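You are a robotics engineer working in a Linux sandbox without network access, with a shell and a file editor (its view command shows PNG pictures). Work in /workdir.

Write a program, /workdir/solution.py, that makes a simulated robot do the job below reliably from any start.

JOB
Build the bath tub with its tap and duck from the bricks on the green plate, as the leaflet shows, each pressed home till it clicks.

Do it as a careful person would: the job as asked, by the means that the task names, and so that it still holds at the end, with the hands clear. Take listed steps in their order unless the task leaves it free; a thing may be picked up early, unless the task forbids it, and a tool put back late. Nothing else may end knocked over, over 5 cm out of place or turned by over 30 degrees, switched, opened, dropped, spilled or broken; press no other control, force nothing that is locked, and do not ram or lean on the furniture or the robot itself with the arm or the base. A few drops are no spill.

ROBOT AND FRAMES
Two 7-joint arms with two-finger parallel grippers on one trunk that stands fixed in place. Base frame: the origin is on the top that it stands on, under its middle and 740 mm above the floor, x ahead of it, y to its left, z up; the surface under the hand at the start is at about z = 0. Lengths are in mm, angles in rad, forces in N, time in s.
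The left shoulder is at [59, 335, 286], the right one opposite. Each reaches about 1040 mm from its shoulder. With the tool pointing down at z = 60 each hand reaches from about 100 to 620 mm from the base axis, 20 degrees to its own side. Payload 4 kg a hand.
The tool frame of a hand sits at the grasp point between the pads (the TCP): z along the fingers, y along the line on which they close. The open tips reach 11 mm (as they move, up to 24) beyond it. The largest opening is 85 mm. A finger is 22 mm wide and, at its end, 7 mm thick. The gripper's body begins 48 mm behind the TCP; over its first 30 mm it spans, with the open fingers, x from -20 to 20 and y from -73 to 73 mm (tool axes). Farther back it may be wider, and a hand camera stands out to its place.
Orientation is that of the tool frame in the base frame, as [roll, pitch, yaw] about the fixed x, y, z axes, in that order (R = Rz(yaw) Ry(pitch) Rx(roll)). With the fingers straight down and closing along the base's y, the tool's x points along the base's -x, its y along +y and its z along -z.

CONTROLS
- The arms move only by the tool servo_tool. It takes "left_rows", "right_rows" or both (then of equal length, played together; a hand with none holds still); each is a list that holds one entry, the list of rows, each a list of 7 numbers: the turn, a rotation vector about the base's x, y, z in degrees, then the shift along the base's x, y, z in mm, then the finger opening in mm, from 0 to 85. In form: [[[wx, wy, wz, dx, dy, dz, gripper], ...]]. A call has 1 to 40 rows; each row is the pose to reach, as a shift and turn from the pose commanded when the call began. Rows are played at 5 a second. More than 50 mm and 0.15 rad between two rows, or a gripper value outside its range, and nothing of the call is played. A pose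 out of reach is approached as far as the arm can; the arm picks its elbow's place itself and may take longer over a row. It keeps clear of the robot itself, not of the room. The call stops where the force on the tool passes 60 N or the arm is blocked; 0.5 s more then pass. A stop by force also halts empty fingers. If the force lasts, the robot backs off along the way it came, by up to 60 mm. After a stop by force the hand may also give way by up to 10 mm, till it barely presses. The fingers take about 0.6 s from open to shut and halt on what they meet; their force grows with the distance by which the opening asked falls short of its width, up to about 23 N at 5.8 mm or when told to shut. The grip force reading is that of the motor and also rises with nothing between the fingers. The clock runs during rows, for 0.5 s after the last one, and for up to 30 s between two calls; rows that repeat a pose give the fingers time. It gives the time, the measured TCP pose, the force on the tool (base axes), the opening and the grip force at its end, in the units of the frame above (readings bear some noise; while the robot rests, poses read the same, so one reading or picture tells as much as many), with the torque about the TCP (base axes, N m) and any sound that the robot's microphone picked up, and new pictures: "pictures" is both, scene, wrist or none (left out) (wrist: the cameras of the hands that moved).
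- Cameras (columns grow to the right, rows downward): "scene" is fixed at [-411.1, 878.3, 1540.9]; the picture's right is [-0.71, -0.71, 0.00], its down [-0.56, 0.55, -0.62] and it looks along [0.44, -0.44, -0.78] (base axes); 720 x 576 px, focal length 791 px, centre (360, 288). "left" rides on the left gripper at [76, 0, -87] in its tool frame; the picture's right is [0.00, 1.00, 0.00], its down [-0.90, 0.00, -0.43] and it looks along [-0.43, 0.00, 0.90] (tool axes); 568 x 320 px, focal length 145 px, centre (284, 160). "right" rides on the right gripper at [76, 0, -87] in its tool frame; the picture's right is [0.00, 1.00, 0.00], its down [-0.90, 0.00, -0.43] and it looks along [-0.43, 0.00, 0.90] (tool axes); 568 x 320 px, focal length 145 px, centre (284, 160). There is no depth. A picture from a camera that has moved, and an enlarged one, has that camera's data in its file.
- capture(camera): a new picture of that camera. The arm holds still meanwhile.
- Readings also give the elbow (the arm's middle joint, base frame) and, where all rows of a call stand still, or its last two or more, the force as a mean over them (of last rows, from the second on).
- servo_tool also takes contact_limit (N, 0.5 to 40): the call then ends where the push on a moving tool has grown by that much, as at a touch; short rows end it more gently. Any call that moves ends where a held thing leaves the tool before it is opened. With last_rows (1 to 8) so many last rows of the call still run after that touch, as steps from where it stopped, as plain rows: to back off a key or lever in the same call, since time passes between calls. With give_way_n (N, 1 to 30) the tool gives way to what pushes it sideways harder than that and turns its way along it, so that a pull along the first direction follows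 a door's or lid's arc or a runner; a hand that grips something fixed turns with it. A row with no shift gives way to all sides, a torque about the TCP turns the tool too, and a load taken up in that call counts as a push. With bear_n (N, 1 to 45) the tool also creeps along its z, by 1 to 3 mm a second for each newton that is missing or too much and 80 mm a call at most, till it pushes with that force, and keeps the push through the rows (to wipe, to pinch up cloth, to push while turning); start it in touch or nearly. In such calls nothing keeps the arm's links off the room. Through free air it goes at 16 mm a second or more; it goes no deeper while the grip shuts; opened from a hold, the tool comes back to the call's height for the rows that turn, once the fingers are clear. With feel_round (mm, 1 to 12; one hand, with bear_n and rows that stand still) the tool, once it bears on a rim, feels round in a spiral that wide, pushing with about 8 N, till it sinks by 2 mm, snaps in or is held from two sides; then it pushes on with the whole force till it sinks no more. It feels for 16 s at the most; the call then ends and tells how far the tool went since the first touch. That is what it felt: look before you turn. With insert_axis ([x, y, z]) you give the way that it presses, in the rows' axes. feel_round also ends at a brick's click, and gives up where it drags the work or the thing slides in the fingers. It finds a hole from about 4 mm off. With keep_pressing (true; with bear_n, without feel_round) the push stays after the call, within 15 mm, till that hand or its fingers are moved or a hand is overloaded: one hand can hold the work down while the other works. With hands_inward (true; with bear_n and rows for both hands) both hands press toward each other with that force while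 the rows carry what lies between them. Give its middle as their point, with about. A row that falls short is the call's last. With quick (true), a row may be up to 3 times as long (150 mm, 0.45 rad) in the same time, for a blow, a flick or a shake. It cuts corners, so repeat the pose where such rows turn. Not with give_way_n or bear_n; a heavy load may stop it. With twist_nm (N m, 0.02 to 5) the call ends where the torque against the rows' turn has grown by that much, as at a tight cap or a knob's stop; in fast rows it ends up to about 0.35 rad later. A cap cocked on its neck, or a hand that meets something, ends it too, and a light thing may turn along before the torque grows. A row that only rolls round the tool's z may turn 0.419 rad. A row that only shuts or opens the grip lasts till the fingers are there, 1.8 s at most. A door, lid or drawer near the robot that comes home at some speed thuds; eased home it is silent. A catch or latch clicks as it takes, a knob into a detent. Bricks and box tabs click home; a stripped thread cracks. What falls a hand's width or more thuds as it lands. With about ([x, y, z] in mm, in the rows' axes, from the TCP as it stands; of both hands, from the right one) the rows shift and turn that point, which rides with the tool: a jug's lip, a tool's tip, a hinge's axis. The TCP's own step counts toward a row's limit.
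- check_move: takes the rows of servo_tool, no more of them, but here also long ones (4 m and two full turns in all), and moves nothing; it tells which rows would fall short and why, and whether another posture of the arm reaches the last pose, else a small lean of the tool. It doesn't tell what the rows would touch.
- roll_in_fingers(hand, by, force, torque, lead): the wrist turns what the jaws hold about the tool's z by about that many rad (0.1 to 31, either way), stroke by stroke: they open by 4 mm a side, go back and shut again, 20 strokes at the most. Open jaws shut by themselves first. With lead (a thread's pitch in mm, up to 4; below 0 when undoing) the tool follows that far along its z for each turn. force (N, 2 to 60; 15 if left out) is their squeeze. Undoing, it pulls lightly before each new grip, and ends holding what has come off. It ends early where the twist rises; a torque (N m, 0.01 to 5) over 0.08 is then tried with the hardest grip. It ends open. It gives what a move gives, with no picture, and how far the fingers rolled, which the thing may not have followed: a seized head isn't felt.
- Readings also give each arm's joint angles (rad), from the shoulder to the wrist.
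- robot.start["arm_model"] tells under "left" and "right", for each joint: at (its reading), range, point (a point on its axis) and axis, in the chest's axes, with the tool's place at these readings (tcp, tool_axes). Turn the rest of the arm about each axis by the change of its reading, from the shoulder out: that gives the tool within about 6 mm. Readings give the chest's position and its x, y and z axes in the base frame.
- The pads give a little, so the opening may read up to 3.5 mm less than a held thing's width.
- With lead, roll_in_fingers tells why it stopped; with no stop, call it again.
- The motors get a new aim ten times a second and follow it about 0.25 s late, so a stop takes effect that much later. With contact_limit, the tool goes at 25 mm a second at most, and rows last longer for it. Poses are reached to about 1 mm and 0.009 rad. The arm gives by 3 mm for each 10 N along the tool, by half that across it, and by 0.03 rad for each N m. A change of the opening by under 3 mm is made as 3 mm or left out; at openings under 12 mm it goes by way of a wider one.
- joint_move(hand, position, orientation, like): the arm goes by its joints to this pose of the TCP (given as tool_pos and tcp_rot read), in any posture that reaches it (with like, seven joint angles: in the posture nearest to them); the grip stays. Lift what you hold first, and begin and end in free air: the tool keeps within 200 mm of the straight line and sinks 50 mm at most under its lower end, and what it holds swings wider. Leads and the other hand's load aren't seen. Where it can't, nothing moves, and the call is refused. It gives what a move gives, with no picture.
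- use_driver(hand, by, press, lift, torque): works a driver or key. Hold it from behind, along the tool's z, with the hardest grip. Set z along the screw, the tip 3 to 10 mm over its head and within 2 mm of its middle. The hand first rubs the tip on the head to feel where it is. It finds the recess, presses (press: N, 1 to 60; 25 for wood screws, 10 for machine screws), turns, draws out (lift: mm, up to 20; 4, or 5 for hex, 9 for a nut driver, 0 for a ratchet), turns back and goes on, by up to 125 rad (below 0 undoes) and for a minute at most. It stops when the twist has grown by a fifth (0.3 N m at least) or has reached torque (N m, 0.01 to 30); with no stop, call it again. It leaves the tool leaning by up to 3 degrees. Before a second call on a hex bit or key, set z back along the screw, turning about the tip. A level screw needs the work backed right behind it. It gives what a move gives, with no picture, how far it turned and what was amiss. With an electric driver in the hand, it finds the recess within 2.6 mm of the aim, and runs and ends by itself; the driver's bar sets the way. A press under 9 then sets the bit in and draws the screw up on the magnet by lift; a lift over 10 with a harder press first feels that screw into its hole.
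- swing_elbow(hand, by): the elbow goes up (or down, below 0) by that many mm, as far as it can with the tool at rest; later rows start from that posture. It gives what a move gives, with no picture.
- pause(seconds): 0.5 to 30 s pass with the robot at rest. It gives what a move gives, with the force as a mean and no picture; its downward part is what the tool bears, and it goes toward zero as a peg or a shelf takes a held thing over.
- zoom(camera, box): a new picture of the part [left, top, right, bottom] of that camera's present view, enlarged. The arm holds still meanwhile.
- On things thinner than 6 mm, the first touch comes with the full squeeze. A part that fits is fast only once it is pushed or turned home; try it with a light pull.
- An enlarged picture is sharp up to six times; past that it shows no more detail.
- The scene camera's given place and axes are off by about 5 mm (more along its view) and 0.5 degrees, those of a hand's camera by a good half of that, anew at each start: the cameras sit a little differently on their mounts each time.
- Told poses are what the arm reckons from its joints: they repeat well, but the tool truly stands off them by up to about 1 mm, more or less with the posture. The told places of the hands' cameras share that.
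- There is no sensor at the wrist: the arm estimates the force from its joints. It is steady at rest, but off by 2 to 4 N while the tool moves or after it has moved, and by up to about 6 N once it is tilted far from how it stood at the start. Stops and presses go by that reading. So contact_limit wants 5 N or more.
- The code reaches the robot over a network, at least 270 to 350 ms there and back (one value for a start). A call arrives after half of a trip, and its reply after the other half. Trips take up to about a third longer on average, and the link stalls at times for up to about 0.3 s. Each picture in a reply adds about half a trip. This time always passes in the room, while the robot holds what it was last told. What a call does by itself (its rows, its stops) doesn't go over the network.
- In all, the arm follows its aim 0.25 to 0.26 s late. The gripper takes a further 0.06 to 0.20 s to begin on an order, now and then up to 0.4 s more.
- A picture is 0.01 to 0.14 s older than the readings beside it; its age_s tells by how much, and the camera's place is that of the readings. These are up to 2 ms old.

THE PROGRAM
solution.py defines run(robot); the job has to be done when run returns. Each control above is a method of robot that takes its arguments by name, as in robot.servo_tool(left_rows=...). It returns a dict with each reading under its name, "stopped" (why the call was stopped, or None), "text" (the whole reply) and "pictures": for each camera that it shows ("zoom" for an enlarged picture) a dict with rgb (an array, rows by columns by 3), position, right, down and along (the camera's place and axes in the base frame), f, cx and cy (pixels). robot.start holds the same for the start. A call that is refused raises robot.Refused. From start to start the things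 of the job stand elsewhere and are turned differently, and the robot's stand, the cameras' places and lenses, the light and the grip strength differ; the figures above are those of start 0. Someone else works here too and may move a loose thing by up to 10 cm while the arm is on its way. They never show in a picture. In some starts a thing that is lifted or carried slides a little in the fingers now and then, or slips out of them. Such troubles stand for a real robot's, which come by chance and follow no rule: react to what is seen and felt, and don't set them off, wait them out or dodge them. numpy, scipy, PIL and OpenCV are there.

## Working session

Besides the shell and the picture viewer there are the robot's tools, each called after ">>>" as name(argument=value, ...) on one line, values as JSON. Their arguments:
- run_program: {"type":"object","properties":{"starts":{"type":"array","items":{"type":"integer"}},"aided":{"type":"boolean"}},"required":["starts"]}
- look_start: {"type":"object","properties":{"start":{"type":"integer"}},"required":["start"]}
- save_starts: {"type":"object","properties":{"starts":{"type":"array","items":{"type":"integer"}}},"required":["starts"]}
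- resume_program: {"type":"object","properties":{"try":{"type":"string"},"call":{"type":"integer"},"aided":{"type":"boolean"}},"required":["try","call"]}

Start 0 reads:
clock: 0.0
left_tool_pos: [415.1, 196.9, 261.2]
left_tcp_rot: [3.142, -0.002, -3.141]
left_ft_force: [0.0, 0.0, 0.0]
left_wrist_torque: [0.0, 0.0, 0.0]
left_opening: 85.1
left_grasp_force: 0.1
left_joint angles: [-0.119, 0.274, -0.6, 1.747, 0.166, 1.175, 2.611]
left_elbow: [169.0, 349.0, 692.2]
right_tool_pos: [412.1, -204.7, 345.4]
right_tcp_rot: [-3.141, 0.002, 3.142]
right_ft_force: [0.0, 0.0, 0.0]
right_wrist_torque: [0.0, 0.0, 0.0]
right_opening: 85.1
right_grasp_force: 0.1
right_joint angles: [-0.555, 0.372, -1.264, 1.545, 0.356, 1.484, 2.421]
right_elbow: [180.2, -415.9, 680.0]
chest position: [-0.0, 0.0, 285.8]
chest axes: [[1.0, 0.0, 0.0], [0.0, 1.0, 0.0], [0.0, 0.0, 1.0]]
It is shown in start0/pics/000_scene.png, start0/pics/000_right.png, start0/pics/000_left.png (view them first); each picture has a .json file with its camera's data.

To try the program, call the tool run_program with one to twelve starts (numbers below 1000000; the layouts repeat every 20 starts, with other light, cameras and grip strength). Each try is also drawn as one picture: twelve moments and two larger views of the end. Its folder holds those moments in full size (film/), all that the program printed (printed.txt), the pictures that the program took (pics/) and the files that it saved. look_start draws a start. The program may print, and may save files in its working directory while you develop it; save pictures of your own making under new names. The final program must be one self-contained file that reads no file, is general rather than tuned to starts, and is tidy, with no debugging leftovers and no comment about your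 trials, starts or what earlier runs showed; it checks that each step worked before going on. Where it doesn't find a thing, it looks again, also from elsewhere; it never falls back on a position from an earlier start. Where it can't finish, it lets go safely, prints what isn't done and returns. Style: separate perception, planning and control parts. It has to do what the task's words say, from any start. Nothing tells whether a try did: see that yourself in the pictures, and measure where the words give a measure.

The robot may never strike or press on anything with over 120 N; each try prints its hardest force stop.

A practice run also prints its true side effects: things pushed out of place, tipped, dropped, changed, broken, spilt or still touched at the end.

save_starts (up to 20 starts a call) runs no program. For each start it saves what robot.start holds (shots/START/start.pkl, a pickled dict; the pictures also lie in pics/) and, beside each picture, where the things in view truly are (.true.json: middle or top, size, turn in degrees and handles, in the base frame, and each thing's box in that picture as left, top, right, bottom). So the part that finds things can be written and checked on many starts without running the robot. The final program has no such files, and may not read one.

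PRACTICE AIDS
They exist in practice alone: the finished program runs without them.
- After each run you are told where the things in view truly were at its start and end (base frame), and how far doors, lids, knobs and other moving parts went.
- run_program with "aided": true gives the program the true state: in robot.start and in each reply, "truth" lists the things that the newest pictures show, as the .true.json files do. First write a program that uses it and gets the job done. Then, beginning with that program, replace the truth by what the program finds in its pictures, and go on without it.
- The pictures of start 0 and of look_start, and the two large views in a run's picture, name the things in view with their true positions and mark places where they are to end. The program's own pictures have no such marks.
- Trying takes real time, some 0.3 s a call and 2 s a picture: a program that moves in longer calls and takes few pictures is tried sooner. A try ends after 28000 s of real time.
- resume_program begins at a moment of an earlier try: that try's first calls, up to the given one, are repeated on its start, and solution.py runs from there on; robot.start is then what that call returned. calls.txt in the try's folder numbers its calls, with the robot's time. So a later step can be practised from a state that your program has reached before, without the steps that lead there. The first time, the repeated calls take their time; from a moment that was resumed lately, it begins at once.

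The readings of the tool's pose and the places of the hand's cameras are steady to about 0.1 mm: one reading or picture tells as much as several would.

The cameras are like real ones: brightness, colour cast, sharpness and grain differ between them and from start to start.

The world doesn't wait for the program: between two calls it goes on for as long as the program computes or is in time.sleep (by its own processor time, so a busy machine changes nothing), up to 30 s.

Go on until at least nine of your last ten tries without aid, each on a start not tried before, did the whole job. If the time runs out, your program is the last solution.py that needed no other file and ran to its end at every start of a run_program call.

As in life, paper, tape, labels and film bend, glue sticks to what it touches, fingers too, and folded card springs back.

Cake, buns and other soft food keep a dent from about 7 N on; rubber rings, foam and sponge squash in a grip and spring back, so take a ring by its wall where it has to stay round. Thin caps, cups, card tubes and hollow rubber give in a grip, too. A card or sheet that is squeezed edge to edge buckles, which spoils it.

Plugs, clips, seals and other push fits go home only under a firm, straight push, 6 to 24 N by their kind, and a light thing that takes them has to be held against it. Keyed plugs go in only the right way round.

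```bash
cd /workdir; ls -laR . | head -50; cat start0/pics/*.json; nproc; python3 -c "import cv2,scipy,numpy;print(cv2.__version__,scipy.__version__,numpy.__version__)"
```

```text
.:
total 16
drwxr-xr-x  4 agent agent 4096 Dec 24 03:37 .
drwxr-xr-x 22 root  root  4096 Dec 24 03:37 ..
drwxr-xr-x  2 agent agent 4096 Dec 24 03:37 pics
drwxr-xr-x  3 agent agent 4096 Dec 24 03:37 start0

./pics:
total 8
drwxr-xr-x 2 agent agent 4096 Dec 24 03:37 .
drwxr-xr-x 4 agent agent 4096 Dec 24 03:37 ..

./start0:
total 12
drwxr-xr-x 3 agent agent 4096 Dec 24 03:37 .
drwxr-xr-x 4 agent agent 4096 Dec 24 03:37 ..
drwxr-xr-x 2 agent agent 4096 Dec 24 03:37 pics

./start0/pics:
total 1200
drwxr-xr-x 2 agent agent   4096 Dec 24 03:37 .
drwxr-xr-x 3 agent agent   4096 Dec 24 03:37 ..
-rw-r--r-- 1 agent agent    192 Jan  1  1970 000_left.json
-rw-r--r-- 1 agent agent 269848 Jan  1  1970 000_left.png
-rw-r--r-- 1 agent agent    194 Jan  1  1970 000_right.json
-rw-r--r-- 1 agent agent 301531 Jan  1  1970 000_right.png
-rw-r--r-- 1 agent agent    197 Jan  1  1970 000_scene.json
-rw-r--r-- 1 agent agent 633318 Jan  1  1970 000_scene.png
{"position": [339.4, 197.2, 348.0], "right": [0.0013, 1.0, 0.0011], "down": [0.9032, -0.0017, 0.4293], "along": [0.4293, 0.0004, -0.9032], "f": 144.8, "cx": 284.0, "cy": 160.0, "age_s": 0.018}{"position": [335.3, -204.7, 432.1], "right": [0.0014, 1.0, 0.0006], "down": [0.9021, -0.0015, 0.4315], "along": [0.4315, -0.0001, -0.9021], "f": 144.8, "cx": 284.0, "cy": 160.0, "age_s": 0.034}{"position": [-411.1, 878.3, 1540.9], "right": [-0.7054, -0.7088, 0.0], "down": [-0.5562, 0.5535, -0.6199], "along": [0.4394, -0.4373, -0.7847], "f": 791.3, "cx": 360.0, "cy": 288.0, "age_s": 0.06}2
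4.12.0 1.16.1 2.3.5
```

View /workdir/start0/pics/000_scene.png

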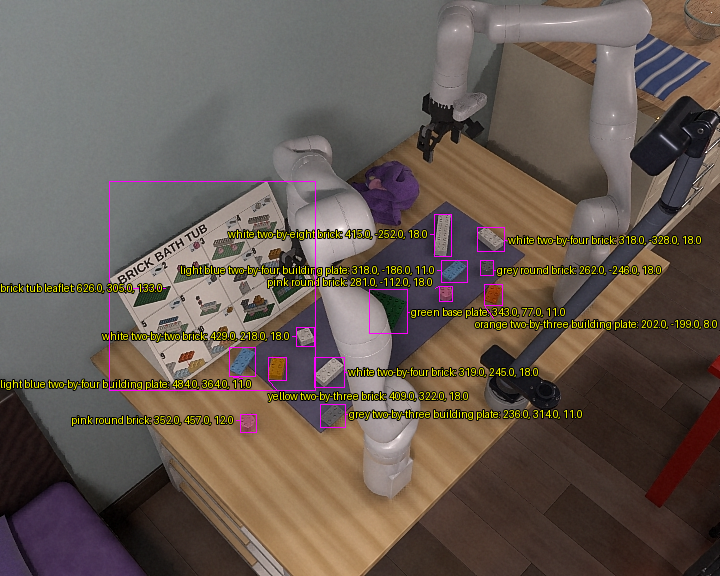

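View /workdir/start0/pics/000_left.png

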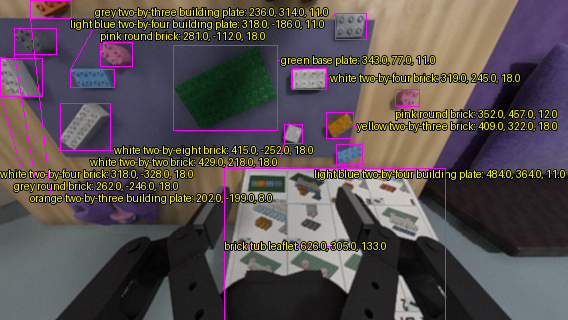

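View /workdir/start0/pics/000_right.png

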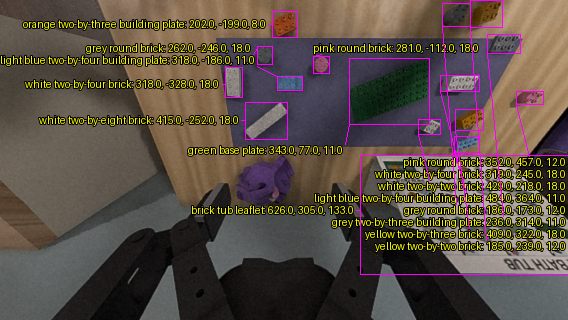

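>>> save_starts(starts=[0,1,2,3,4,5,6,7,8,9,10,11,12,13,14,15,16,17,18,19])

```text
shots/0: start.pkl, pics/000_scene.true.json, pics/000_right.true.json, pics/000_left.true.json
shots/1: start.pkl, pics/000_scene.true.json, pics/000_right.true.json, pics/000_left.true.json
shots/2: start.pkl, pics/000_scene.true.json, pics/000_right.true.json, pics/000_left.true.json
shots/3: start.pkl, pics/000_scene.true.json, pics/000_right.true.json, pics/000_left.true.json
shots/4: start.pkl, pics/000_scene.true.json, pics/000_right.true.json, pics/000_left.true.json
shots/5: start.pkl, pics/000_scene.true.json, pics/000_right.true.json, pics/000_left.true.json
shots/6: start.pkl, pics/000_scene.true.json, pics/000_right.true.json, pics/000_left.true.json
shots/7: start.pkl, pics/000_scene.true.json, pics/000_right.true.json, pics/000_left.true.json
shots/8: start.pkl, pics/000_scene.true.json, pics/000_right.true.json, pics/000_left.true.json
shots/9: start.pkl, pics/000_scene.true.json, pics/000_right.true.json, pics/000_left.true.json
shots/10: start.pkl, pics/000_scene.true.json, pics/000_right.true.json, pics/000_left.true.json
shots/11: start.pkl, pics/000_scene.true.json, pics/000_right.true.json, pics/000_left.true.json
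shots/12: start.pkl, pics/000_scene.true.json, pics/000_right.true.json, pics/000_left.true.json
shots/13: start.pkl, pics/000_scene.true.json, pics/000_right.true.json, pics/000_left.true.json
shots/14: start.pkl, pics/000_scene.true.json, pics/000_right.true.json, pics/000_left.true.json
shots/15: start.pkl, pics/000_scene.true.json, pics/000_right.true.json, pics/000_left.true.json
shots/16: start.pkl, pics/000_scene.true.json, pics/000_right.true.json, pics/000_left.true.json
shots/17: start.pkl, pics/000_scene.true.json, pics/000_right.true.json, pics/000_left.true.json
shots/18: start.pkl, pics/000_scene.true.json, pics/000_right.true.json, pics/000_left.true.json
shots/19: start.pkl, pics/000_scene.true.json, pics/000_right.true.json, pics/000_left.true.json
```

```bash
cd /workdir; ls -R shots/0; cat shots/0/pics/000_scene.true.json; echo; python3 -c "
import pickle
s=pickle.load(open('shots/0/start.pkl','rb'))
for k,v in s.items():
    if k=='pictures':
        for c,p in v.items(): print(c,{a:(b.shape if a=='rgb' else b) for a,b in p.items()})
    else: print(k,repr(v))
"
```

```text
shots/0:
pics
start.pkl

shots/0/pics:
000_left.json
000_left.png
000_left.true.json
000_right.json
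000_right.png
000_right.true.json
000_scene.json
000_scene.png
000_scene.true.json
{"time_s": 0.0, "things": [{"name": "green base plate", "centre": [343.0, 77.0, 11.0], "size": [192.0, 96.0, 11.0], "yaw": 111.0, "tilt": 0, "foot_top_z": [6.0, 17.0], "box": [369, 289, 407, 333]}, {"name": "pink round brick", "centre": [352.0, 457.0, 12.0], "size": [32.0, 32.0, 23.0], "yaw": -102.0, "tilt": 0, "foot_top_z": [0.0, 23.0], "box": [240, 414, 256, 432]}, {"name": "pink round brick", "centre": [281.0, -112.0, 18.0], "size": [32.0, 32.0, 23.0], "yaw": 137.0, "tilt": 0, "foot_top_z": [6.0, 29.0], "box": [439, 286, 452, 301]}, {"name": "white two-by-eight brick", "centre": [415.0, -252.0, 18.0], "size": [128.0, 32.0, 23.0], "yaw": 127.0, "tilt": 0, "foot_top_z": [6.0, 29.0], "box": [434, 214, 451, 256]}, {"name": "white two-by-four brick", "centre": [319.0, 245.0, 18.0], "size": [64.0, 32.0, 23.0], "yaw": 92.0, "tilt": 0, "foot_top_z": [6.0, 29.0], "box": [314, 357, 344, 387]}, {"name": "white two-by-two brick", "centre": [429.0, 218.0, 18.0], "size": [32.0, 32.0, 23.0], "yaw": 70.0, "tilt": 0, "foot_top_z": [6.0, 29.0], "box": [296, 327, 314, 346]}, {"name": "white two-by-four brick", "centre": [318.0, -328.0, 18.0], "size": [64.0, 32.0, 23.0], "yaw": -5.0, "tilt": 0, "foot_top_z": [6.0, 29.0], "box": [477, 227, 504, 251]}, {"name": "light blue two-by-four building plate", "centre": [318.0, -186.0, 11.0], "size": [64.0, 32.0, 11.0], "yaw": 91.0, "tilt": 0, "foot_top_z": [6.0, 17.0], "box": [441, 260, 467, 282]}, {"name": "light blue two-by-four building plate", "centre": [484.0, 364.0, 11.0], "size": [64.0, 32.0, 11.0], "yaw": -73.0, "tilt": 9, "foot_top_z": [0.0, 21.0], "box": [229, 347, 255, 376]}, {"name": "grey round brick", "centre": [186.0, 173.0, 12.0], "size": [32.0, 32.0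, 23.0], "yaw": 88.0, "tilt": 0, "foot_top_z": [0.0, 23.0]}, {"name": "grey round brick", "centre": [262.0, -246.0, 18.0], "size": [32.0, 32.0, 23.0], "yaw": 30.0, "tilt": 0, "foot_top_z": [6.0, 29.0], "box": [480, 260, 493, 275]}, {"name": "grey two-by-three building plate", "centre": [236.0, 314.0, 11.0], "size": [48.0, 32.0, 11.0], "yaw": 92.0, "tilt": 0, "foot_top_z": [6.0, 17.0], "box": [320, 404, 345, 427]}, {"name": "yellow two-by-three brick", "centre": [409.0, 322.0, 18.0], "size": [48.0, 32.0, 23.0], "yaw": 128.0, "tilt": 0, "foot_top_z": [6.0, 29.0], "box": [268, 357, 286, 380]}, {"name": "orange two-by-three building plate", "centre": [202.0, -199.0, 8.0], "size": [48.0, 32.0, 11.0], "yaw": 112.0, "tilt": 7, "foot_top_z": [0.0, 17.0], "box": [484, 284, 502, 305]}, {"name": "yellow two-by-two brick", "centre": [185.0, 239.0, 12.0], "size": [32.0, 32.0, 23.0], "yaw": 12.0, "tilt": 0, "foot_top_z": [0.0, 23.0]}, {"name": "brick tub leaflet", "centre": [626.0, 305.0, 133.0], "size": [420.0, 193.0, 265.0], "yaw": -91.0, "tilt": 0, "foot_top_z": [0.0, 265.0], "box": [109, 181, 315, 390]}]}
stopped None
text 'clock: 0.0\nleft_tool_pos: [415.1, 196.9, 261.2]\nleft_tcp_rot: [3.142, -0.002, -3.141]\nleft_ft_force: [0.0, 0.0, 0.0]\nleft_wrist_torque: [0.0, 0.0, 0.0]\nleft_opening: 85.1\nleft_grasp_force: 0.1\nleft_joint angles: [-0.119, 0.274, -0.6, 1.747, 0.166, 1.175, 2.611]\nleft_elbow: [169.0, 349.0, 692.2]\nright_tool_pos: [412.1, -204.7, 345.4]\nright_tcp_rot: [-3.141, 0.002, 3.142]\nright_ft_force: [0.0, 0.0, 0.0]\nright_wrist_torque: [0.0, 0.0, 0.0]\nright_opening: 85.1\nright_grasp_force: 0.1\nright_joint angles: [-0.555, 0.372, -1.264, 1.545, 0.356, 1.484, 2.421]\nright_elbow: [180.2, -415.9, 680.0]\nchest position: [-0.0, 0.0, 285.8]\nchest axes: [[1.0, 0.0,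 0.0], [0.0, 1.0, 0.0], [0.0, 0.0, 1.0]]'
clock 0.0
left_tool_pos [415.1, 196.9, 261.2]
left_tcp_rot [3.142, -0.002, -3.141]
left_ft_force [0.0, 0.0, 0.0]
left_wrist_torque [0.0, 0.0, 0.0]
left_opening 85.1
left_grasp_force 0.1
left_joint angles [-0.119, 0.274, -0.6, 1.747, 0.166, 1.175, 2.611]
left_elbow [169.0, 349.0, 692.2]
right_tool_pos [412.1, -204.7, 345.4]
right_tcp_rot [-3.141, 0.002, 3.142]
right_ft_force [0.0, 0.0, 0.0]
right_wrist_torque [0.0, 0.0, 0.0]
right_opening 85.1
right_grasp_force 0.1
right_joint angles [-0.555, 0.372, -1.264, 1.545, 0.356, 1.484, 2.421]
right_elbow [180.2, -415.9, 680.0]
chest position [-0.0, 0.0, 285.8]
chest axes [[1.0, 0.0, 0.0], [0.0, 1.0, 0.0], [0.0, 0.0, 1.0]]
scene {'position': array([-411.1,  878.3, 1540.9]), 'right': array([-0.7054, -0.7088,  0.    ]), 'down': array([-0.5562,  0.5535, -0.6199]), 'along': array([ 0.4394, -0.4373, -0.7847]), 'f': 791.3, 'cx': 360.0, 'cy': 288.0, 'age_s': 0.06, 'rgb': (576, 720, 3)}
right {'position': array([ 335.3, -204.7,  432.1]), 'right': array([1.4e-03, 1.0e+00, 6.0e-04]), 'down': array([ 0.9021, -0.0015,  0.4315]), 'along': array([ 4.315e-01, -1.000e-04, -9.021e-01]), 'f': 144.8, 'cx': 284.0, 'cy': 160.0, 'age_s': 0.034, 'rgb': (320, 568, 3)}
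left {'position': array([339.4, 197.2, 348. ]), 'right': array([0.0013, 1.    , 0.0011]), 'down': array([ 0.9032, -0.0017,  0.4293]), 'along': array([ 4.293e-01,  4.000e-04, -9.032e-01]), 'f': 144.8, 'cx': 284.0, 'cy': 160.0, 'age_s': 0.018, 'rgb': (320, 568, 3)}
arm_model {'left': {'at': [-0.11798, 0.27402, -0.60127, 1.74673, 0.1665, 1.17373, 2.61101], 'range': [[-3.05433, 3.05433], [-2.19911, 2.19911], [-3.05433, 3.05433], [0.03491, 2.53073], [-3.05433, 3.05433], [-2.04204, 2.04204], [-3.05433, 3.05433]], 'point': [[60.0, 330.0, -128.3], [59.4, 335.3, 0.0], [115.1, 348.4, 202.6], [168.9, 349.4, 406.1], [331.7, 246.5, 326.1], [415.7, 197.0, 285.0], [415.4, 196.9, 117.5]], 'axis': [[0.0, 0.0, -1.0], [-0.1177, 0.9931, 0.0], [0.2687, 0.0318, 0.9627], [0.4437, 0.883, -0.1531], [0.7947, -0.4666, -0.3883], [0.5062, 0.8624, -0.0004], [-0.0017, 0.0005, -1.0]], 'slides': [False, False, False, False, False, False, False], 'tcp': [415.1, 197.0, -24.5], 'tool_axes': [[-1.0, 0.0001, 0.0017], [0.0001, 1.0, 0.0005], [-0.0017, 0.0005, -1.0]]}, 'right': {'at': [-0.55484, 0.37263, -1.26397, 1.54549, 0.3564, 1.48353, 2.42147], 'range': [[-3.05433, 3.05433], [-2.19911, 2.19911], [-3.05433, 3.05433], [0.03491, 2.53073], [-3.05433, 3.05433], [-2.04204, 2.04204], [-3.05433, 3.05433]], 'point': [[60.0, -330.0, -128.3], [57.2, -334.6, 0.0], [118.9, -380.3, 196.0], [180.2, -416.0, 394.1], [332.5, -274.5, 378.4], [411.7, -204.8, 369.2], [411.8, -204.6, 201.8]], 'axis': [[0.0, 0.0, 1.0], [0.5268, 0.85, 0.0], [-0.3094, 0.1917, -0.9314], [-0.5956, 0.7245, 0.347], [-0.7489, -0.657, 0.0863], [-0.6595, 0.7517, -0.0007], [-0.0011, 0.0, 1.0]], 'slides': [False, False, False, False, False, False, False], 'tcp': [411.9, -204.6, 59.7], 'tool_axes': [[-1.0, 0.0, -0.0011], [0.0, 1.0, 0.0], [0.0011, 0.0, -1.0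]]}}
```

View /workdir/shots/0/pics/000_scene.png

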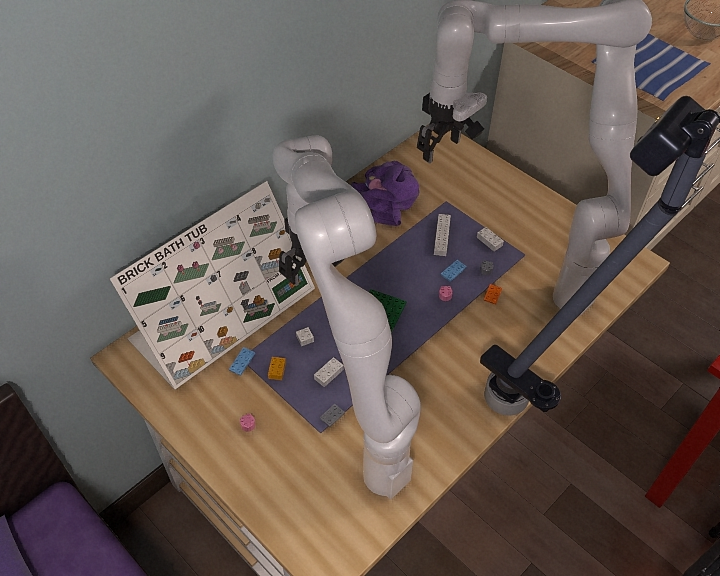

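```bash
cd /workdir; python3 -c "
import json
for s in range(20):
    T={}
    for c in ['scene','left','right']:
        for t in json.load(open(f'shots/{s}/pics/000_{c}.true.json'))['things']:
            T[(t['name'],tuple(t['centre']))]=t
    print('START',s,len(T))
    for k,t in sorted(T.items()):
        print('   ',t['name'][:30].ljust(30),[int(a) for a in t['centre']],int(t['yaw']),t['tilt'],[int(a) for a in t['foot_top_z']])
" > /tmp/all.txt; head -110 /tmp/all.txt; grep -E "START|green|leaflet" /tmp/all.txt; grep -v START /tmp/all.txt | cut -c1-35 | sort | uniq -c
python3 -c "
from PIL import Image
for k in range(5):
    im=Image.new('RGB',(1440,1152))
    for i in range(4):
        im.paste(Image.open(f'shots/{k*4+i}/pics/000_scene.png'),((i%2)*720,(i//2)*576))
    im.save(f'/tmp/m{k}.png')
"
```

```text
START 0 16
    brick tub leaflet              [626, 305, 133] -91 0 [0, 265]
    green base plate               [343, 77, 11] 111 0 [6, 17]
    grey round brick               [186, 173, 12] 88 0 [0, 23]
    grey round brick               [262, -246, 18] 30 0 [6, 29]
    grey two-by-three building pla [236, 314, 11] 92 0 [6, 17]
    light blue two-by-four buildin [318, -186, 11] 91 0 [6, 17]
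    light blue two-by-four buildin [484, 364, 11] -73 9 [0, 21]
    orange two-by-three building p [202, -199, 8] 112 7 [0, 17]
    pink round brick               [281, -112, 18] 137 0 [6, 29]
    pink round brick               [352, 457, 12] -102 0 [0, 23]
    white two-by-eight brick       [415, -252, 18] 127 0 [6, 29]
    white two-by-four brick        [318, -328, 18] -5 0 [6, 29]
    white two-by-four brick        [319, 245, 18] 92 0 [6, 29]
    white two-by-two brick         [429, 218, 18] 70 0 [6, 29]
    yellow two-by-three brick      [409, 322, 18] 128 0 [6, 29]
    yellow two-by-two brick        [185, 239, 12] 12 0 [0, 23]
START 1 16
    brick tub leaflet              [630, 431, 133] -89 0 [0, 265]
    green base plate               [409, 97, 11] 169 0 [6, 17]
    grey round brick               [218, 348, 16] -176 18 [0, 32]
    grey round brick               [229, -237, 18] 98 0 [6, 29]
    grey two-by-three building pla [172, 437, 5] -11 0 [0, 11]
    light blue two-by-four buildin [321, -42, 11] 88 0 [6, 17]
    light blue two-by-four buildin [475, 465, 11] -116 9 [0, 21]
    orange two-by-three building p [239, -127, 11] -10 0 [6, 17]
    pink round brick               [183, -185, 12] 1 0 [0, 23]
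    pink round brick               [293, 528, 12] 93 0 [0, 23]
    white two-by-eight brick       [439, -136, 18] 3 0 [6, 29]
    white two-by-four brick        [328, -274, 16] -31 8 [0, 32]
    white two-by-four brick        [338, 251, 18] 38 0 [6, 29]
    white two-by-two brick         [309, 327, 18] -9 0 [6, 29]
    yellow two-by-three brick      [372, 480, 15] -71 7 [0, 30]
    yellow two-by-two brick        [258, 136, 18] -99 0 [6, 29]
START 2 16
    brick tub leaflet              [628, 316, 133] -90 0 [0, 265]
    green base plate               [402, 40, 11] 163 0 [6, 17]
    grey round brick               [119, 190, 12] -105 0 [0, 23]
    grey round brick               [231, -308, 16] 88 18 [0, 32]
    grey two-by-three building pla [169, 277, 5] 41 0 [0, 11]
    light blue two-by-four buildin [180, -105, 5] -167 0 [0, 11]
    light blue two-by-four buildin [460, 308, 11] 92 0 [6, 17]
    orange two-by-three building p [276, -240, 11] -97 0 [6, 17]
    pink round brick               [327, -159, 18] 141 0 [6, 29]
    pink round brick               [411, 426, 12] 24 0 [0, 23]
    white two-by-eight brick       [406, -195, 18] 112 0 [6, 29]
    white two-by-four brick        [334, -426, 12] -8 0 [0, 23]
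    white two-by-four brick        [433, 185, 18] 101 0 [6, 29]
    white two-by-two brick         [344, 165, 18] 122 0 [6, 29]
    yellow two-by-three brick      [316, 417, 12] -136 0 [0, 23]
    yellow two-by-two brick        [242, 123, 18] -97 0 [6, 29]
START 3 16
    green base plate               [323, 24, 11] -91 0 [6, 17]
    grey round brick               [236, 94, 18] 138 0 [6, 29]
    grey round brick               [328, -257, 18] -168 0 [6, 29]
    grey two-by-three building pla [203, 270, 9] -46 7 [0, 17]
    light blue two-by-four buildin [184, -170, 5] 96 0 [0, 11]
    light blue two-by-four buildin [450, 309, 11] 91 0 [6, 17]
    orange two-by-three building p [214, -250, 9] -80 12 [0, 18]
    pink round brick               [272, -157, 18] 97 0 [6, 29]
    pink round brick               [352, 414, 12] -123 0 [0, 23]
START 0 16
    brick tub leaflet              [626, 305, 133] -91 0 [0, 265]
    green base plate               [343, 77, 11] 111 0 [6, 17]
START 1 16
    brick tub leaflet              [630, 431, 133] -89 0 [0, 265]
    green base plate               [409, 97, 11] 169 0 [6, 17]
START 2 16
    brick tub leaflet              [628, 316, 133] -90 0 [0, 265]
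    green base plate               [402, 40, 11] 163 0 [6, 17]
START 3 16
    green base plate               [323, 24, 11] -91 0 [6, 17]
      3     brick tub leaflet              
      4     green base plate               
      8     grey round brick               
      4     grey two-by-three building pla 
      8     light blue two-by-four buildin 
      4     orange two-by-three building p 
      8     pink round brick               
      3     white two-by-eight brick       
      6     white two-by-four brick        
      3     white two-by-two brick         
      3     yellow two-by-three brick      
      3     yellow two-by-two brick        Traceback (most recent call last):
  File "<string>", line 10, in <module>
    print('   ',t['name'][:30].ljust(30),[int(a) for a in t['centre']],int(t['yaw']),t['tilt'],[int(a) for a in t['foot_top_z']])
                                                                           ~^^^^^^^
KeyError: 'yaw'
```

View /tmp/m0.png

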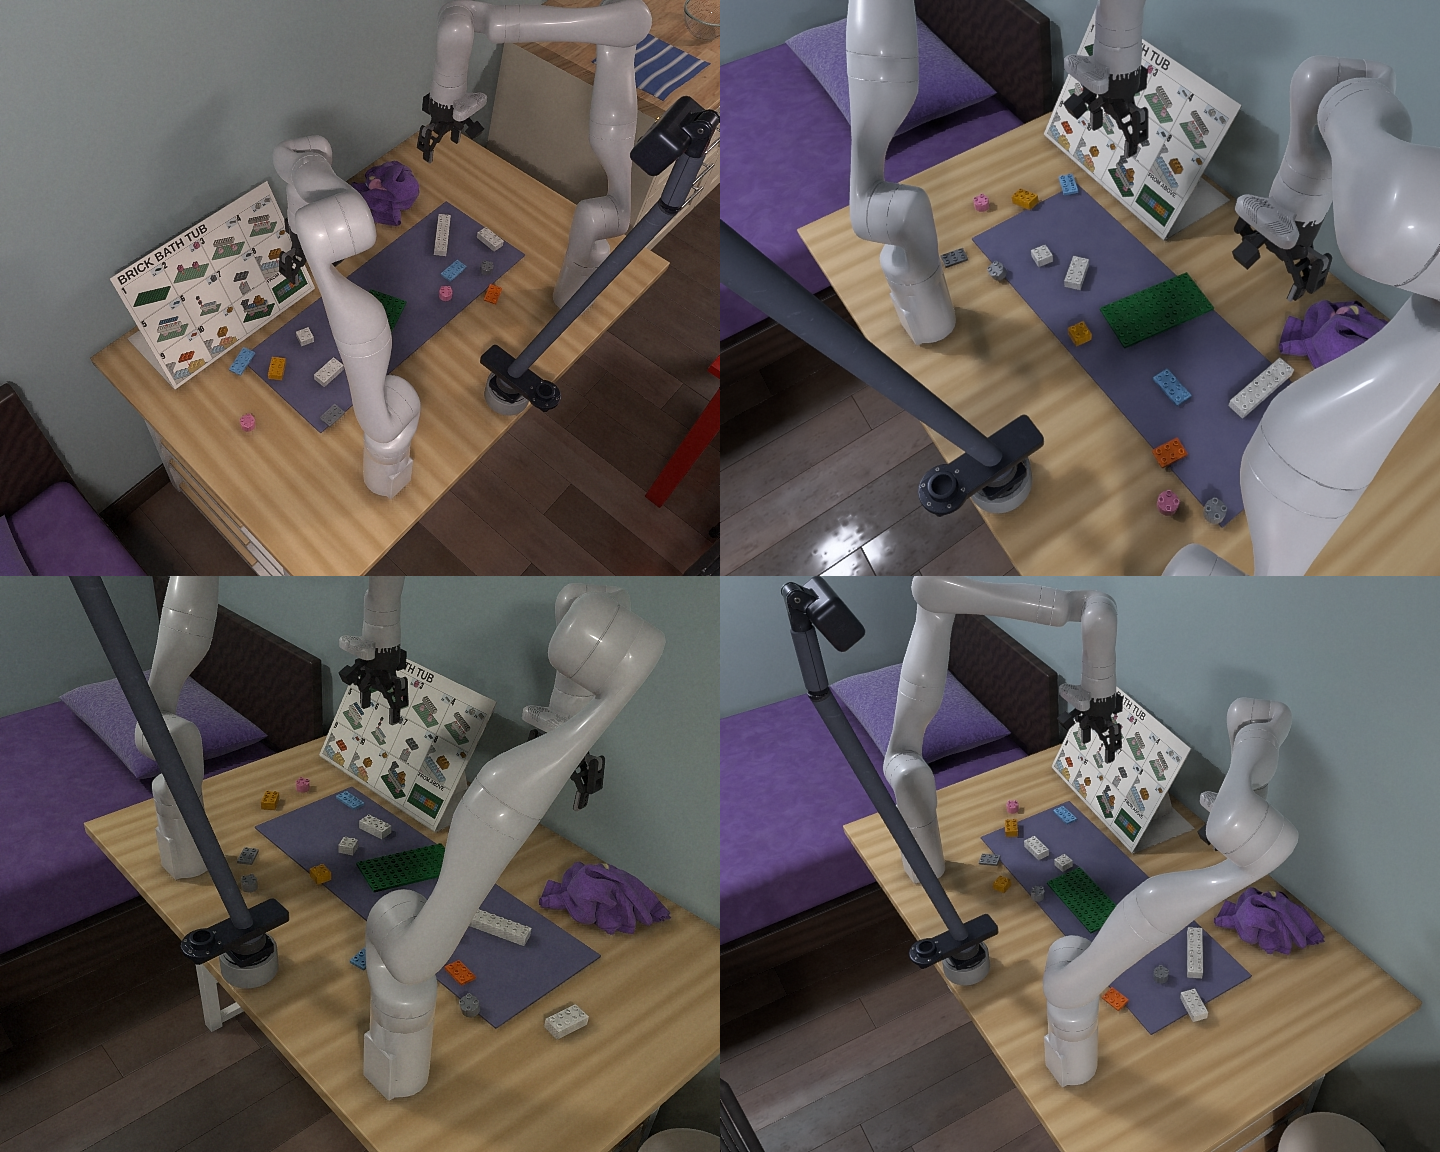

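```bash
cd /workdir; mkdir -p dev; cat > dev/truth.py <<'E'
import json
def load(s):
    T={}
    for c in ['scene','left','right']:
        for t in json.load(open(f'/workdir/shots/{s}/pics/000_{c}.true.json'))['things']:
            T[(t['name'],tuple(t.get('centre',t.get('top',[0,0,0]))))]=t
    return [T[k] for k in sorted(T)]
E
python3 -c "
import sys; sys.path.insert(0,'dev')
from truth import load
import json
for s in range(20):
    T=load(s)
    cam=json.load(open(f'shots/{s}/pics/000_scene.json'))
    print('START',s,len(T),cam['position'],cam['f'])
    for t in T:
        if 'yaw' not in t: print('   NOYAW',t); continue
        print('   ',t['name'][:30].ljust(30),[int(a) for a in t['centre']],int(t['yaw']),t['tilt'],[int(a) for a in t['foot_top_z']])
" > /tmp/all.txt; grep -E "START|green|leaflet|NOYAW" /tmp/all.txt; grep -v START /tmp/all.txt | cut -c1-35 | sort | uniq -c; grep -v START /tmp/all.txt | awk '{print $(NF-2)}' | sort -n | uniq -c
cat > solution.py <<'E'
import pickle
def run(robot):
    r=robot.zoom(camera='scene',box=[100,170,330,400])
    r=robot.zoom(camera='scene',box=[105,240,225,336])
    r=robot.zoom(camera='scene',box=[190,180,310,276])
    r=robot.zoom(camera='scene',box=[140,300,260,396])
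    r=robot.zoom(camera='left',box=[215,160,455,320])
    r=robot.zoom(camera='left',box=[170,40,290,140])
    r=robot.zoom(camera='left',box=[280,55,340,100])
    print({k:v for k,v in r['pictures']['zoom'].items() if k!='rgb'}, r['pictures']['zoom']['rgb'].shape)
    print(r['text'])
E
```

```text
START 0 16 [-411.1, 878.3, 1540.9] 791.3
    brick tub leaflet              [626, 305, 133] -91 0 [0, 265]
    green base plate               [343, 77, 11] 111 0 [6, 17]
START 1 16 [-114.3, -355.9, 958.0] 625.2
    brick tub leaflet              [630, 431, 133] -89 0 [0, 265]
    green base plate               [409, 97, 11] 169 0 [6, 17]
START 2 16 [-464.0, -889.2, 986.8] 791.3
    brick tub leaflet              [628, 316, 133] -90 0 [0, 265]
    green base plate               [402, 40, 11] 163 0 [6, 17]
START 3 16 [-403.3, -1060.6, 1335.3] 791.3
    green base plate               [323, 24, 11] -91 0 [6, 17]
   NOYAW {'name': 'purple t-shirt', 'centre': [626.0, -272.0, 31.0], 'corners': [[527.0, -195.0, 18.0], [537.0, -293.0, 74.0], [697.0, -376.0, 2.0], [719.0, -223.0, 1.0]], 'top_z': 100.0, 'own_corners': [[594.0, -283.0, 9.0], [620.0, -290.0, 1.0], [684.0, -358.0, 1.0], [599.0, -172.0, 2.0]], 'lies_open': 0.21, 'neck': [670.0, -255.0, 2.0], 'box': [254, 143, 324, 203]}
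START 4 16 [-182.1, -462.8, 949.5] 530.0
    green base plate               [339, 52, 11] -41 0 [6, 17]
START 5 16 [-574.5, 1077.2, 1369.3] 791.3
    brick tub leaflet              [618, 433, 133] -90 0 [0, 265]
    green base plate               [372, 132, 11] -165 0 [6, 17]
START 6 16 [-303.6, -885.2, 944.0] 791.3
    green base plate               [406, -16, 11] -32 0 [6, 17]
START 7 16 [-564.4, -806.8, 1495.4] 791.3
    green base plate               [396, 74, 11] 60 0 [6, 17]
START 8 16 [-132.7, 826.0, 1177.5] 791.3
    green base plate               [367, -10, 11] 136 0 [6, 17]
   NOYAW {'name': 'purple t-shirt', 'centre': [626.0, -272.0, 31.0], 'corners': [[527.0, -195.0, 18.0], [537.0, -293.0, 74.0], [697.0, -376.0, 2.0], [719.0, -223.0, 1.0]], 'top_z': 100.0, 'own_corners': [[594.0, -283.0, 9.0], [620.0, -290.0, 1.0], [684.0, -358.0, 1.0], [599.0, -172.0, 2.0]], 'lies_open': 0.21, 'neck': [670.0, -255.0, 2.0], 'box': [260, 132, 338, 198]}
START 9 16 [-239.4, 790.3, 1215.8] 791.3
    brick tub leaflet              [576, 409, 133] -90 0 [0, 265]
    green base plate               [244, 30, 11] -27 0 [6, 17]
   NOYAW {'name': 'purple t-shirt', 'centre': [576.0, -222.0, 31.0], 'corners': [[477.0, -145.0, 18.0], [487.0, -243.0, 74.0], [647.0, -326.0, 2.0], [669.0, -173.0, 1.0]], 'top_z': 100.0, 'own_corners': [[544.0, -233.0, 9.0], [570.0, -240.0, 1.0], [634.0, -308.0, 1.0], [549.0, -122.0, 2.0]], 'lies_open': 0.21, 'neck': [620.0, -205.0, 2.0], 'box': [187, 96, 272, 177]}
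START 10 16 [-466.7, 933.7, 849.5] 791.3
    brick tub leaflet              [622, 312, 133] -88 0 [0, 265]
    green base plate               [376, 6, 11] 10 0 [6, 17]
START 11 16 [-244.6, 708.0, 760.0] 627.6
    green base plate               [332, 2, 11] 31 0 [6, 17]
START 12 16 [-273.4, 1151.7, 1431.1] 791.3
    green base plate               [354, 41, 11] 160 0 [6, 17]
   NOYAW {'name': 'purple t-shirt', 'centre': [626.0, -222.0, 31.0], 'corners': [[527.0, -145.0, 18.0], [537.0, -243.0, 74.0], [697.0, -326.0, 2.0], [719.0, -173.0, 1.0]], 'top_z': 100.0, 'own_corners': [[594.0, -233.0, 9.0], [620.0, -240.0, 1.0], [684.0, -308.0, 1.0], [599.0, -122.0, 2.0]], 'lies_open': 0.21, 'neck': [670.0, -205.0, 2.0], 'box': [224, 159, 289, 220]}
START 13 16 [-414.3, 1021.7, 1418.4] 791.3
    brick tub leaflet              [625, 309, 133] -91 0 [0, 265]
    green base plate               [358, 15, 11] 88 0 [6, 17]
   NOYAW {'name': 'purple t-shirt', 'centre': [626.0, -272.0, 31.0], 'corners': [[527.0, -195.0, 18.0], [537.0, -293.0, 74.0], [697.0, -376.0, 2.0], [719.0, -223.0, 1.0]], 'top_z': 100.0, 'own_corners': [[594.0, -283.0, 9.0], [620.0, -290.0, 1.0], [684.0, -358.0, 1.0], [599.0, -172.0, 2.0]], 'lies_open': 0.21, 'neck': [670.0, -255.0, 2.0], 'box': [294, 121, 374, 186]}
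START 14 16 [-251.3, -734.4, 1151.0] 791.3
    brick tub leaflet              [620, 310, 133] -90 0 [0, 265]
    green base plate               [401, -2, 11] -172 0 [6, 17]
START 15 16 [-419.9, -1317.3, 1114.8] 791.3
    green base plate               [399, 15, 11] -42 0 [6, 17]
   NOYAW {'name': 'purple t-shirt', 'centre': [626.0, -272.0, 31.0], 'corners': [[527.0, -195.0, 18.0], [537.0, -293.0, 74.0], [697.0, -376.0, 2.0], [719.0, -223.0, 1.0]], 'top_z': 100.0, 'own_corners': [[594.0, -283.0, 9.0], [620.0, -290.0, 1.0], [684.0, -358.0, 1.0], [599.0, -172.0, 2.0]], 'lies_open': 0.21, 'neck': [670.0, -255.0, 2.0], 'box': [228, 136, 304, 202]}
START 16 16 [-292.7, -778.6, 1178.4] 791.3
    brick tub leaflet              [582, 312, 133] -91 0 [0, 265]
    green base plate               [349, 15, 11] -157 0 [6, 17]
START 17 16 [122.1, 748.0, 837.9] 625.2
    brick tub leaflet              [627, 312, 133] -91 0 [0, 265]
    green base plate               [356, 7, 11] -167 0 [6, 17]
START 18 16 [-433.9, -812.6, 1540.9] 791.3
    brick tub leaflet              [621, 322, 133] -89 0 [0, 265]
    green base plate               [272, 69, 11] -8 0 [6, 17]
START 19 16 [-599.3, 896.2, 849.7] 791.3
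    green base plate               [414, 10, 11] -53 0 [6, 17]
   NOYAW {'name': 'purple t-shirt', 'centre': [626.0, -272.0, 31.0], 'corners': [[527.0, -195.0, 18.0], [537.0, -293.0, 74.0], [697.0, -376.0, 2.0], [719.0, -223.0, 1.0]], 'top_z': 100.0, 'own_corners': [[594.0, -283.0, 9.0], [620.0, -290.0, 1.0], [684.0, -358.0, 1.0], [599.0, -172.0, 2.0]], 'lies_open': 0.21, 'neck': [670.0, -255.0, 2.0], 'box': [242, 138, 313, 199]}
     11     brick tub leaflet              
     20     green base plate               
     38     grey round brick               
     20     grey two-by-three building pla 
     40     light blue two-by-four buildin 
     20     orange two-by-three building p 
     40     pink round brick               
      6     play board                     
     20     white two-by-eight brick       
     40     white two-by-four brick        
     20     white two-by-two brick         
     20     yellow two-by-three brick      
     18     yellow two-by-two brick        
      7    NOYAW {'name': 'purple t-shirt',
    274 0
      1 6
      6 7
      2 8
      6 9
      5 10
      3 11
      4 12
      2 14
      3 15
      1 16
      1 17
      4 18
      1 20
      1 96,
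      1 121,
      1 132,
      1 136,
      1 138,
      1 143,
      1 159,
```

>>> run_program(starts=[0], aided=true)

```text
start 0: the program ran to its end; ended at 4 s after 7 calls; force stops 0; side effects: none; picture: runs/002_start0/film.png
truly, at the start (base frame, mm): green base plate middle [343.0, 77.0, 11.0], turned 111.0 degrees; pink round brick middle [352.0, 457.0, 12.0], turned -102.0 degrees; pink round brick middle [281.0, -112.0, 18.0], turned 137.0 degrees; white two-by-eight brick middle [415.0, -252.0, 18.0], turned 127.0 degrees; white two-by-four brick middle [319.0, 245.0, 18.0], turned 92.0 degrees; white two-by-two brick middle [429.0, 218.0, 18.0], turned 70.0 degrees; white two-by-four brick middle [318.0, -328.0, 18.0], turned -5.0 degrees; light blue two-by-four building plate middle [318.0, -186.0, 11.0], turned 91.0 degrees; light blue two-by-four building plate middle [484.0, 364.0, 11.0], turned -73.0 degrees; grey round brick middle [186.0, 173.0, 12.0], turned 88.0 degrees; grey round brick middle [262.0, -246.0, 18.0], turned 30.0 degrees; grey two-by-three building plate middle [236.0, 314.0, 11.0], turned 92.0 degrees; yellow two-by-three brick middle [409.0, 322.0, 18.0], turned 128.0 degrees; orange two-by-three building plate middle [202.0, -199.0, 8.0], turned 112.0 degrees; yellow two-by-two brick middle [185.0, 239.0, 12.0], turned 12.0 degrees; brick tub leaflet middle [626.0, 305.0, 133.0], turned -91.0 degrees
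truly, at the end (base frame, mm): green base plate middle [343.0, 77.0, 11.0], turned 111.0 degrees; pink round brick middle [352.0, 457.0, 12.0], turned -102.0 degrees; pink round brick middle [281.0, -112.0, 18.0], turned 137.0 degrees; white two-by-eight brick middle [415.0, -252.0, 18.0], turned 127.0 degrees; white two-by-four brick middle [319.0, 245.0, 18.0], turned 92.0 degrees; white two-by-two brick middle [429.0, 218.0, 18.0], turned 70.0 degrees; white two-by-four brick middle [318.0, -328.0, 18.0], turned -5.0 degrees; light blue two-by-four building plate middle [318.0, -186.0, 11.0], turned 91.0 degrees; light blue two-by-four building plate middle [484.0, 364.0, 11.0], turned -73.0 degrees; grey round brick middle [186.0, 173.0, 12.0], turned 88.0 degrees; grey round brick middle [262.0, -246.0, 18.0], turned 30.0 degrees; grey two-by-three building plate middle [236.0, 314.0, 11.0], turned 92.0 degrees; yellow two-by-three brick middle [409.0, 322.0, 18.0], turned 128.0 degrees; orange two-by-three building plate middle [202.0, -199.0, 8.0], turned 112.0 degrees; yellow two-by-two brick middle [185.0, 239.0, 12.0], turned 12.0 degrees; brick tub leaflet middle [626.0, 305.0, 133.0], turned -91.0 degrees
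{'position': array([339.4, 197.2, 348. ]), 'right': array([0.0013, 1.    , 0.0011]), 'down': array([ 0.9032, -0.0017,  0.4293]), 'along': array([ 4.293e-01,  4.000e-04, -9.032e-01]), 'f': 1029.9, 'cx': 99.1, 'cy': 746.7, 'age_s': 0.04} (320, 568, 3)
7.11 times; it has an f, cx and cy of its own
```

```bash
cd /workdir; ls -R runs | head -60; cat runs/002_start0/calls.txt; grep "play board" /tmp/all.txt; grep -h -o '{"name": "play board[^}]*}' shots/*/pics/*.true.json | head -3
```

```text
runs:
002_start0

runs/002_start0:
calls.txt
film
film.png
pics
printed.txt
solution.py

runs/002_start0/film:
00_0s.png
01_0s.png
02_0s.png
03_0s.png
04_0s.png
05_0s.png
06_4s.png
07_4s.png
08_4s.png
09_4s.png
10_4s.png
11_4s.png

runs/002_start0/pics:
000_left.json
000_left.png
000_right.json
000_right.png
000_scene.json
000_scene.png
001_zoom.json
001_zoom.png
002_zoom.json
002_zoom.png
003_zoom.json
003_zoom.png
004_zoom.json
004_zoom.png
005_zoom.json
005_zoom.png
006_zoom.json
006_zoom.png
007_zoom.json
007_zoom.png
1 0.2 s zoom
2 0.7 s zoom
3 1.2 s zoom
4 1.7 s zoom
5 2.2 s zoom
6 2.7 s zoom
7 3.2 s zoom
    play board                     [360, 0, 3] -90 0 [0, 6]
    play board                     [360, 0, 3] -90 0 [0, 6]
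    play board                     [360, 0, 3] -90 0 [0, 6]
    play board                     [360, 0, 3] -90 0 [0, 6]
    play board                     [360, 0, 3] -90 0 [0, 6]
    play board                     [360, 0, 3] -90 0 [0, 6]
{"name": "play board", "centre": [360.0, 0.0, 3.0], "size": [720.0, 270.0, 6.0], "yaw": -90.0, "tilt": 0, "foot_top_z": [0.0, 6.0], "box": [0, 19, 376, 154]}
{"name": "play board", "centre": [360.0, 0.0, 3.0], "size": [720.0, 270.0, 6.0], "yaw": -90.0, "tilt": 0, "foot_top_z": [0.0, 6.0], "box": [159, 3, 568, 152]}
{"name": "play board", "centre": [360.0, 0.0, 3.0], "size": [720.0, 270.0, 6.0], "yaw": -90.0, "tilt": 0, "foot_top_z": [0.0, 6.0], "box": [184, 214, 550, 464]}
```

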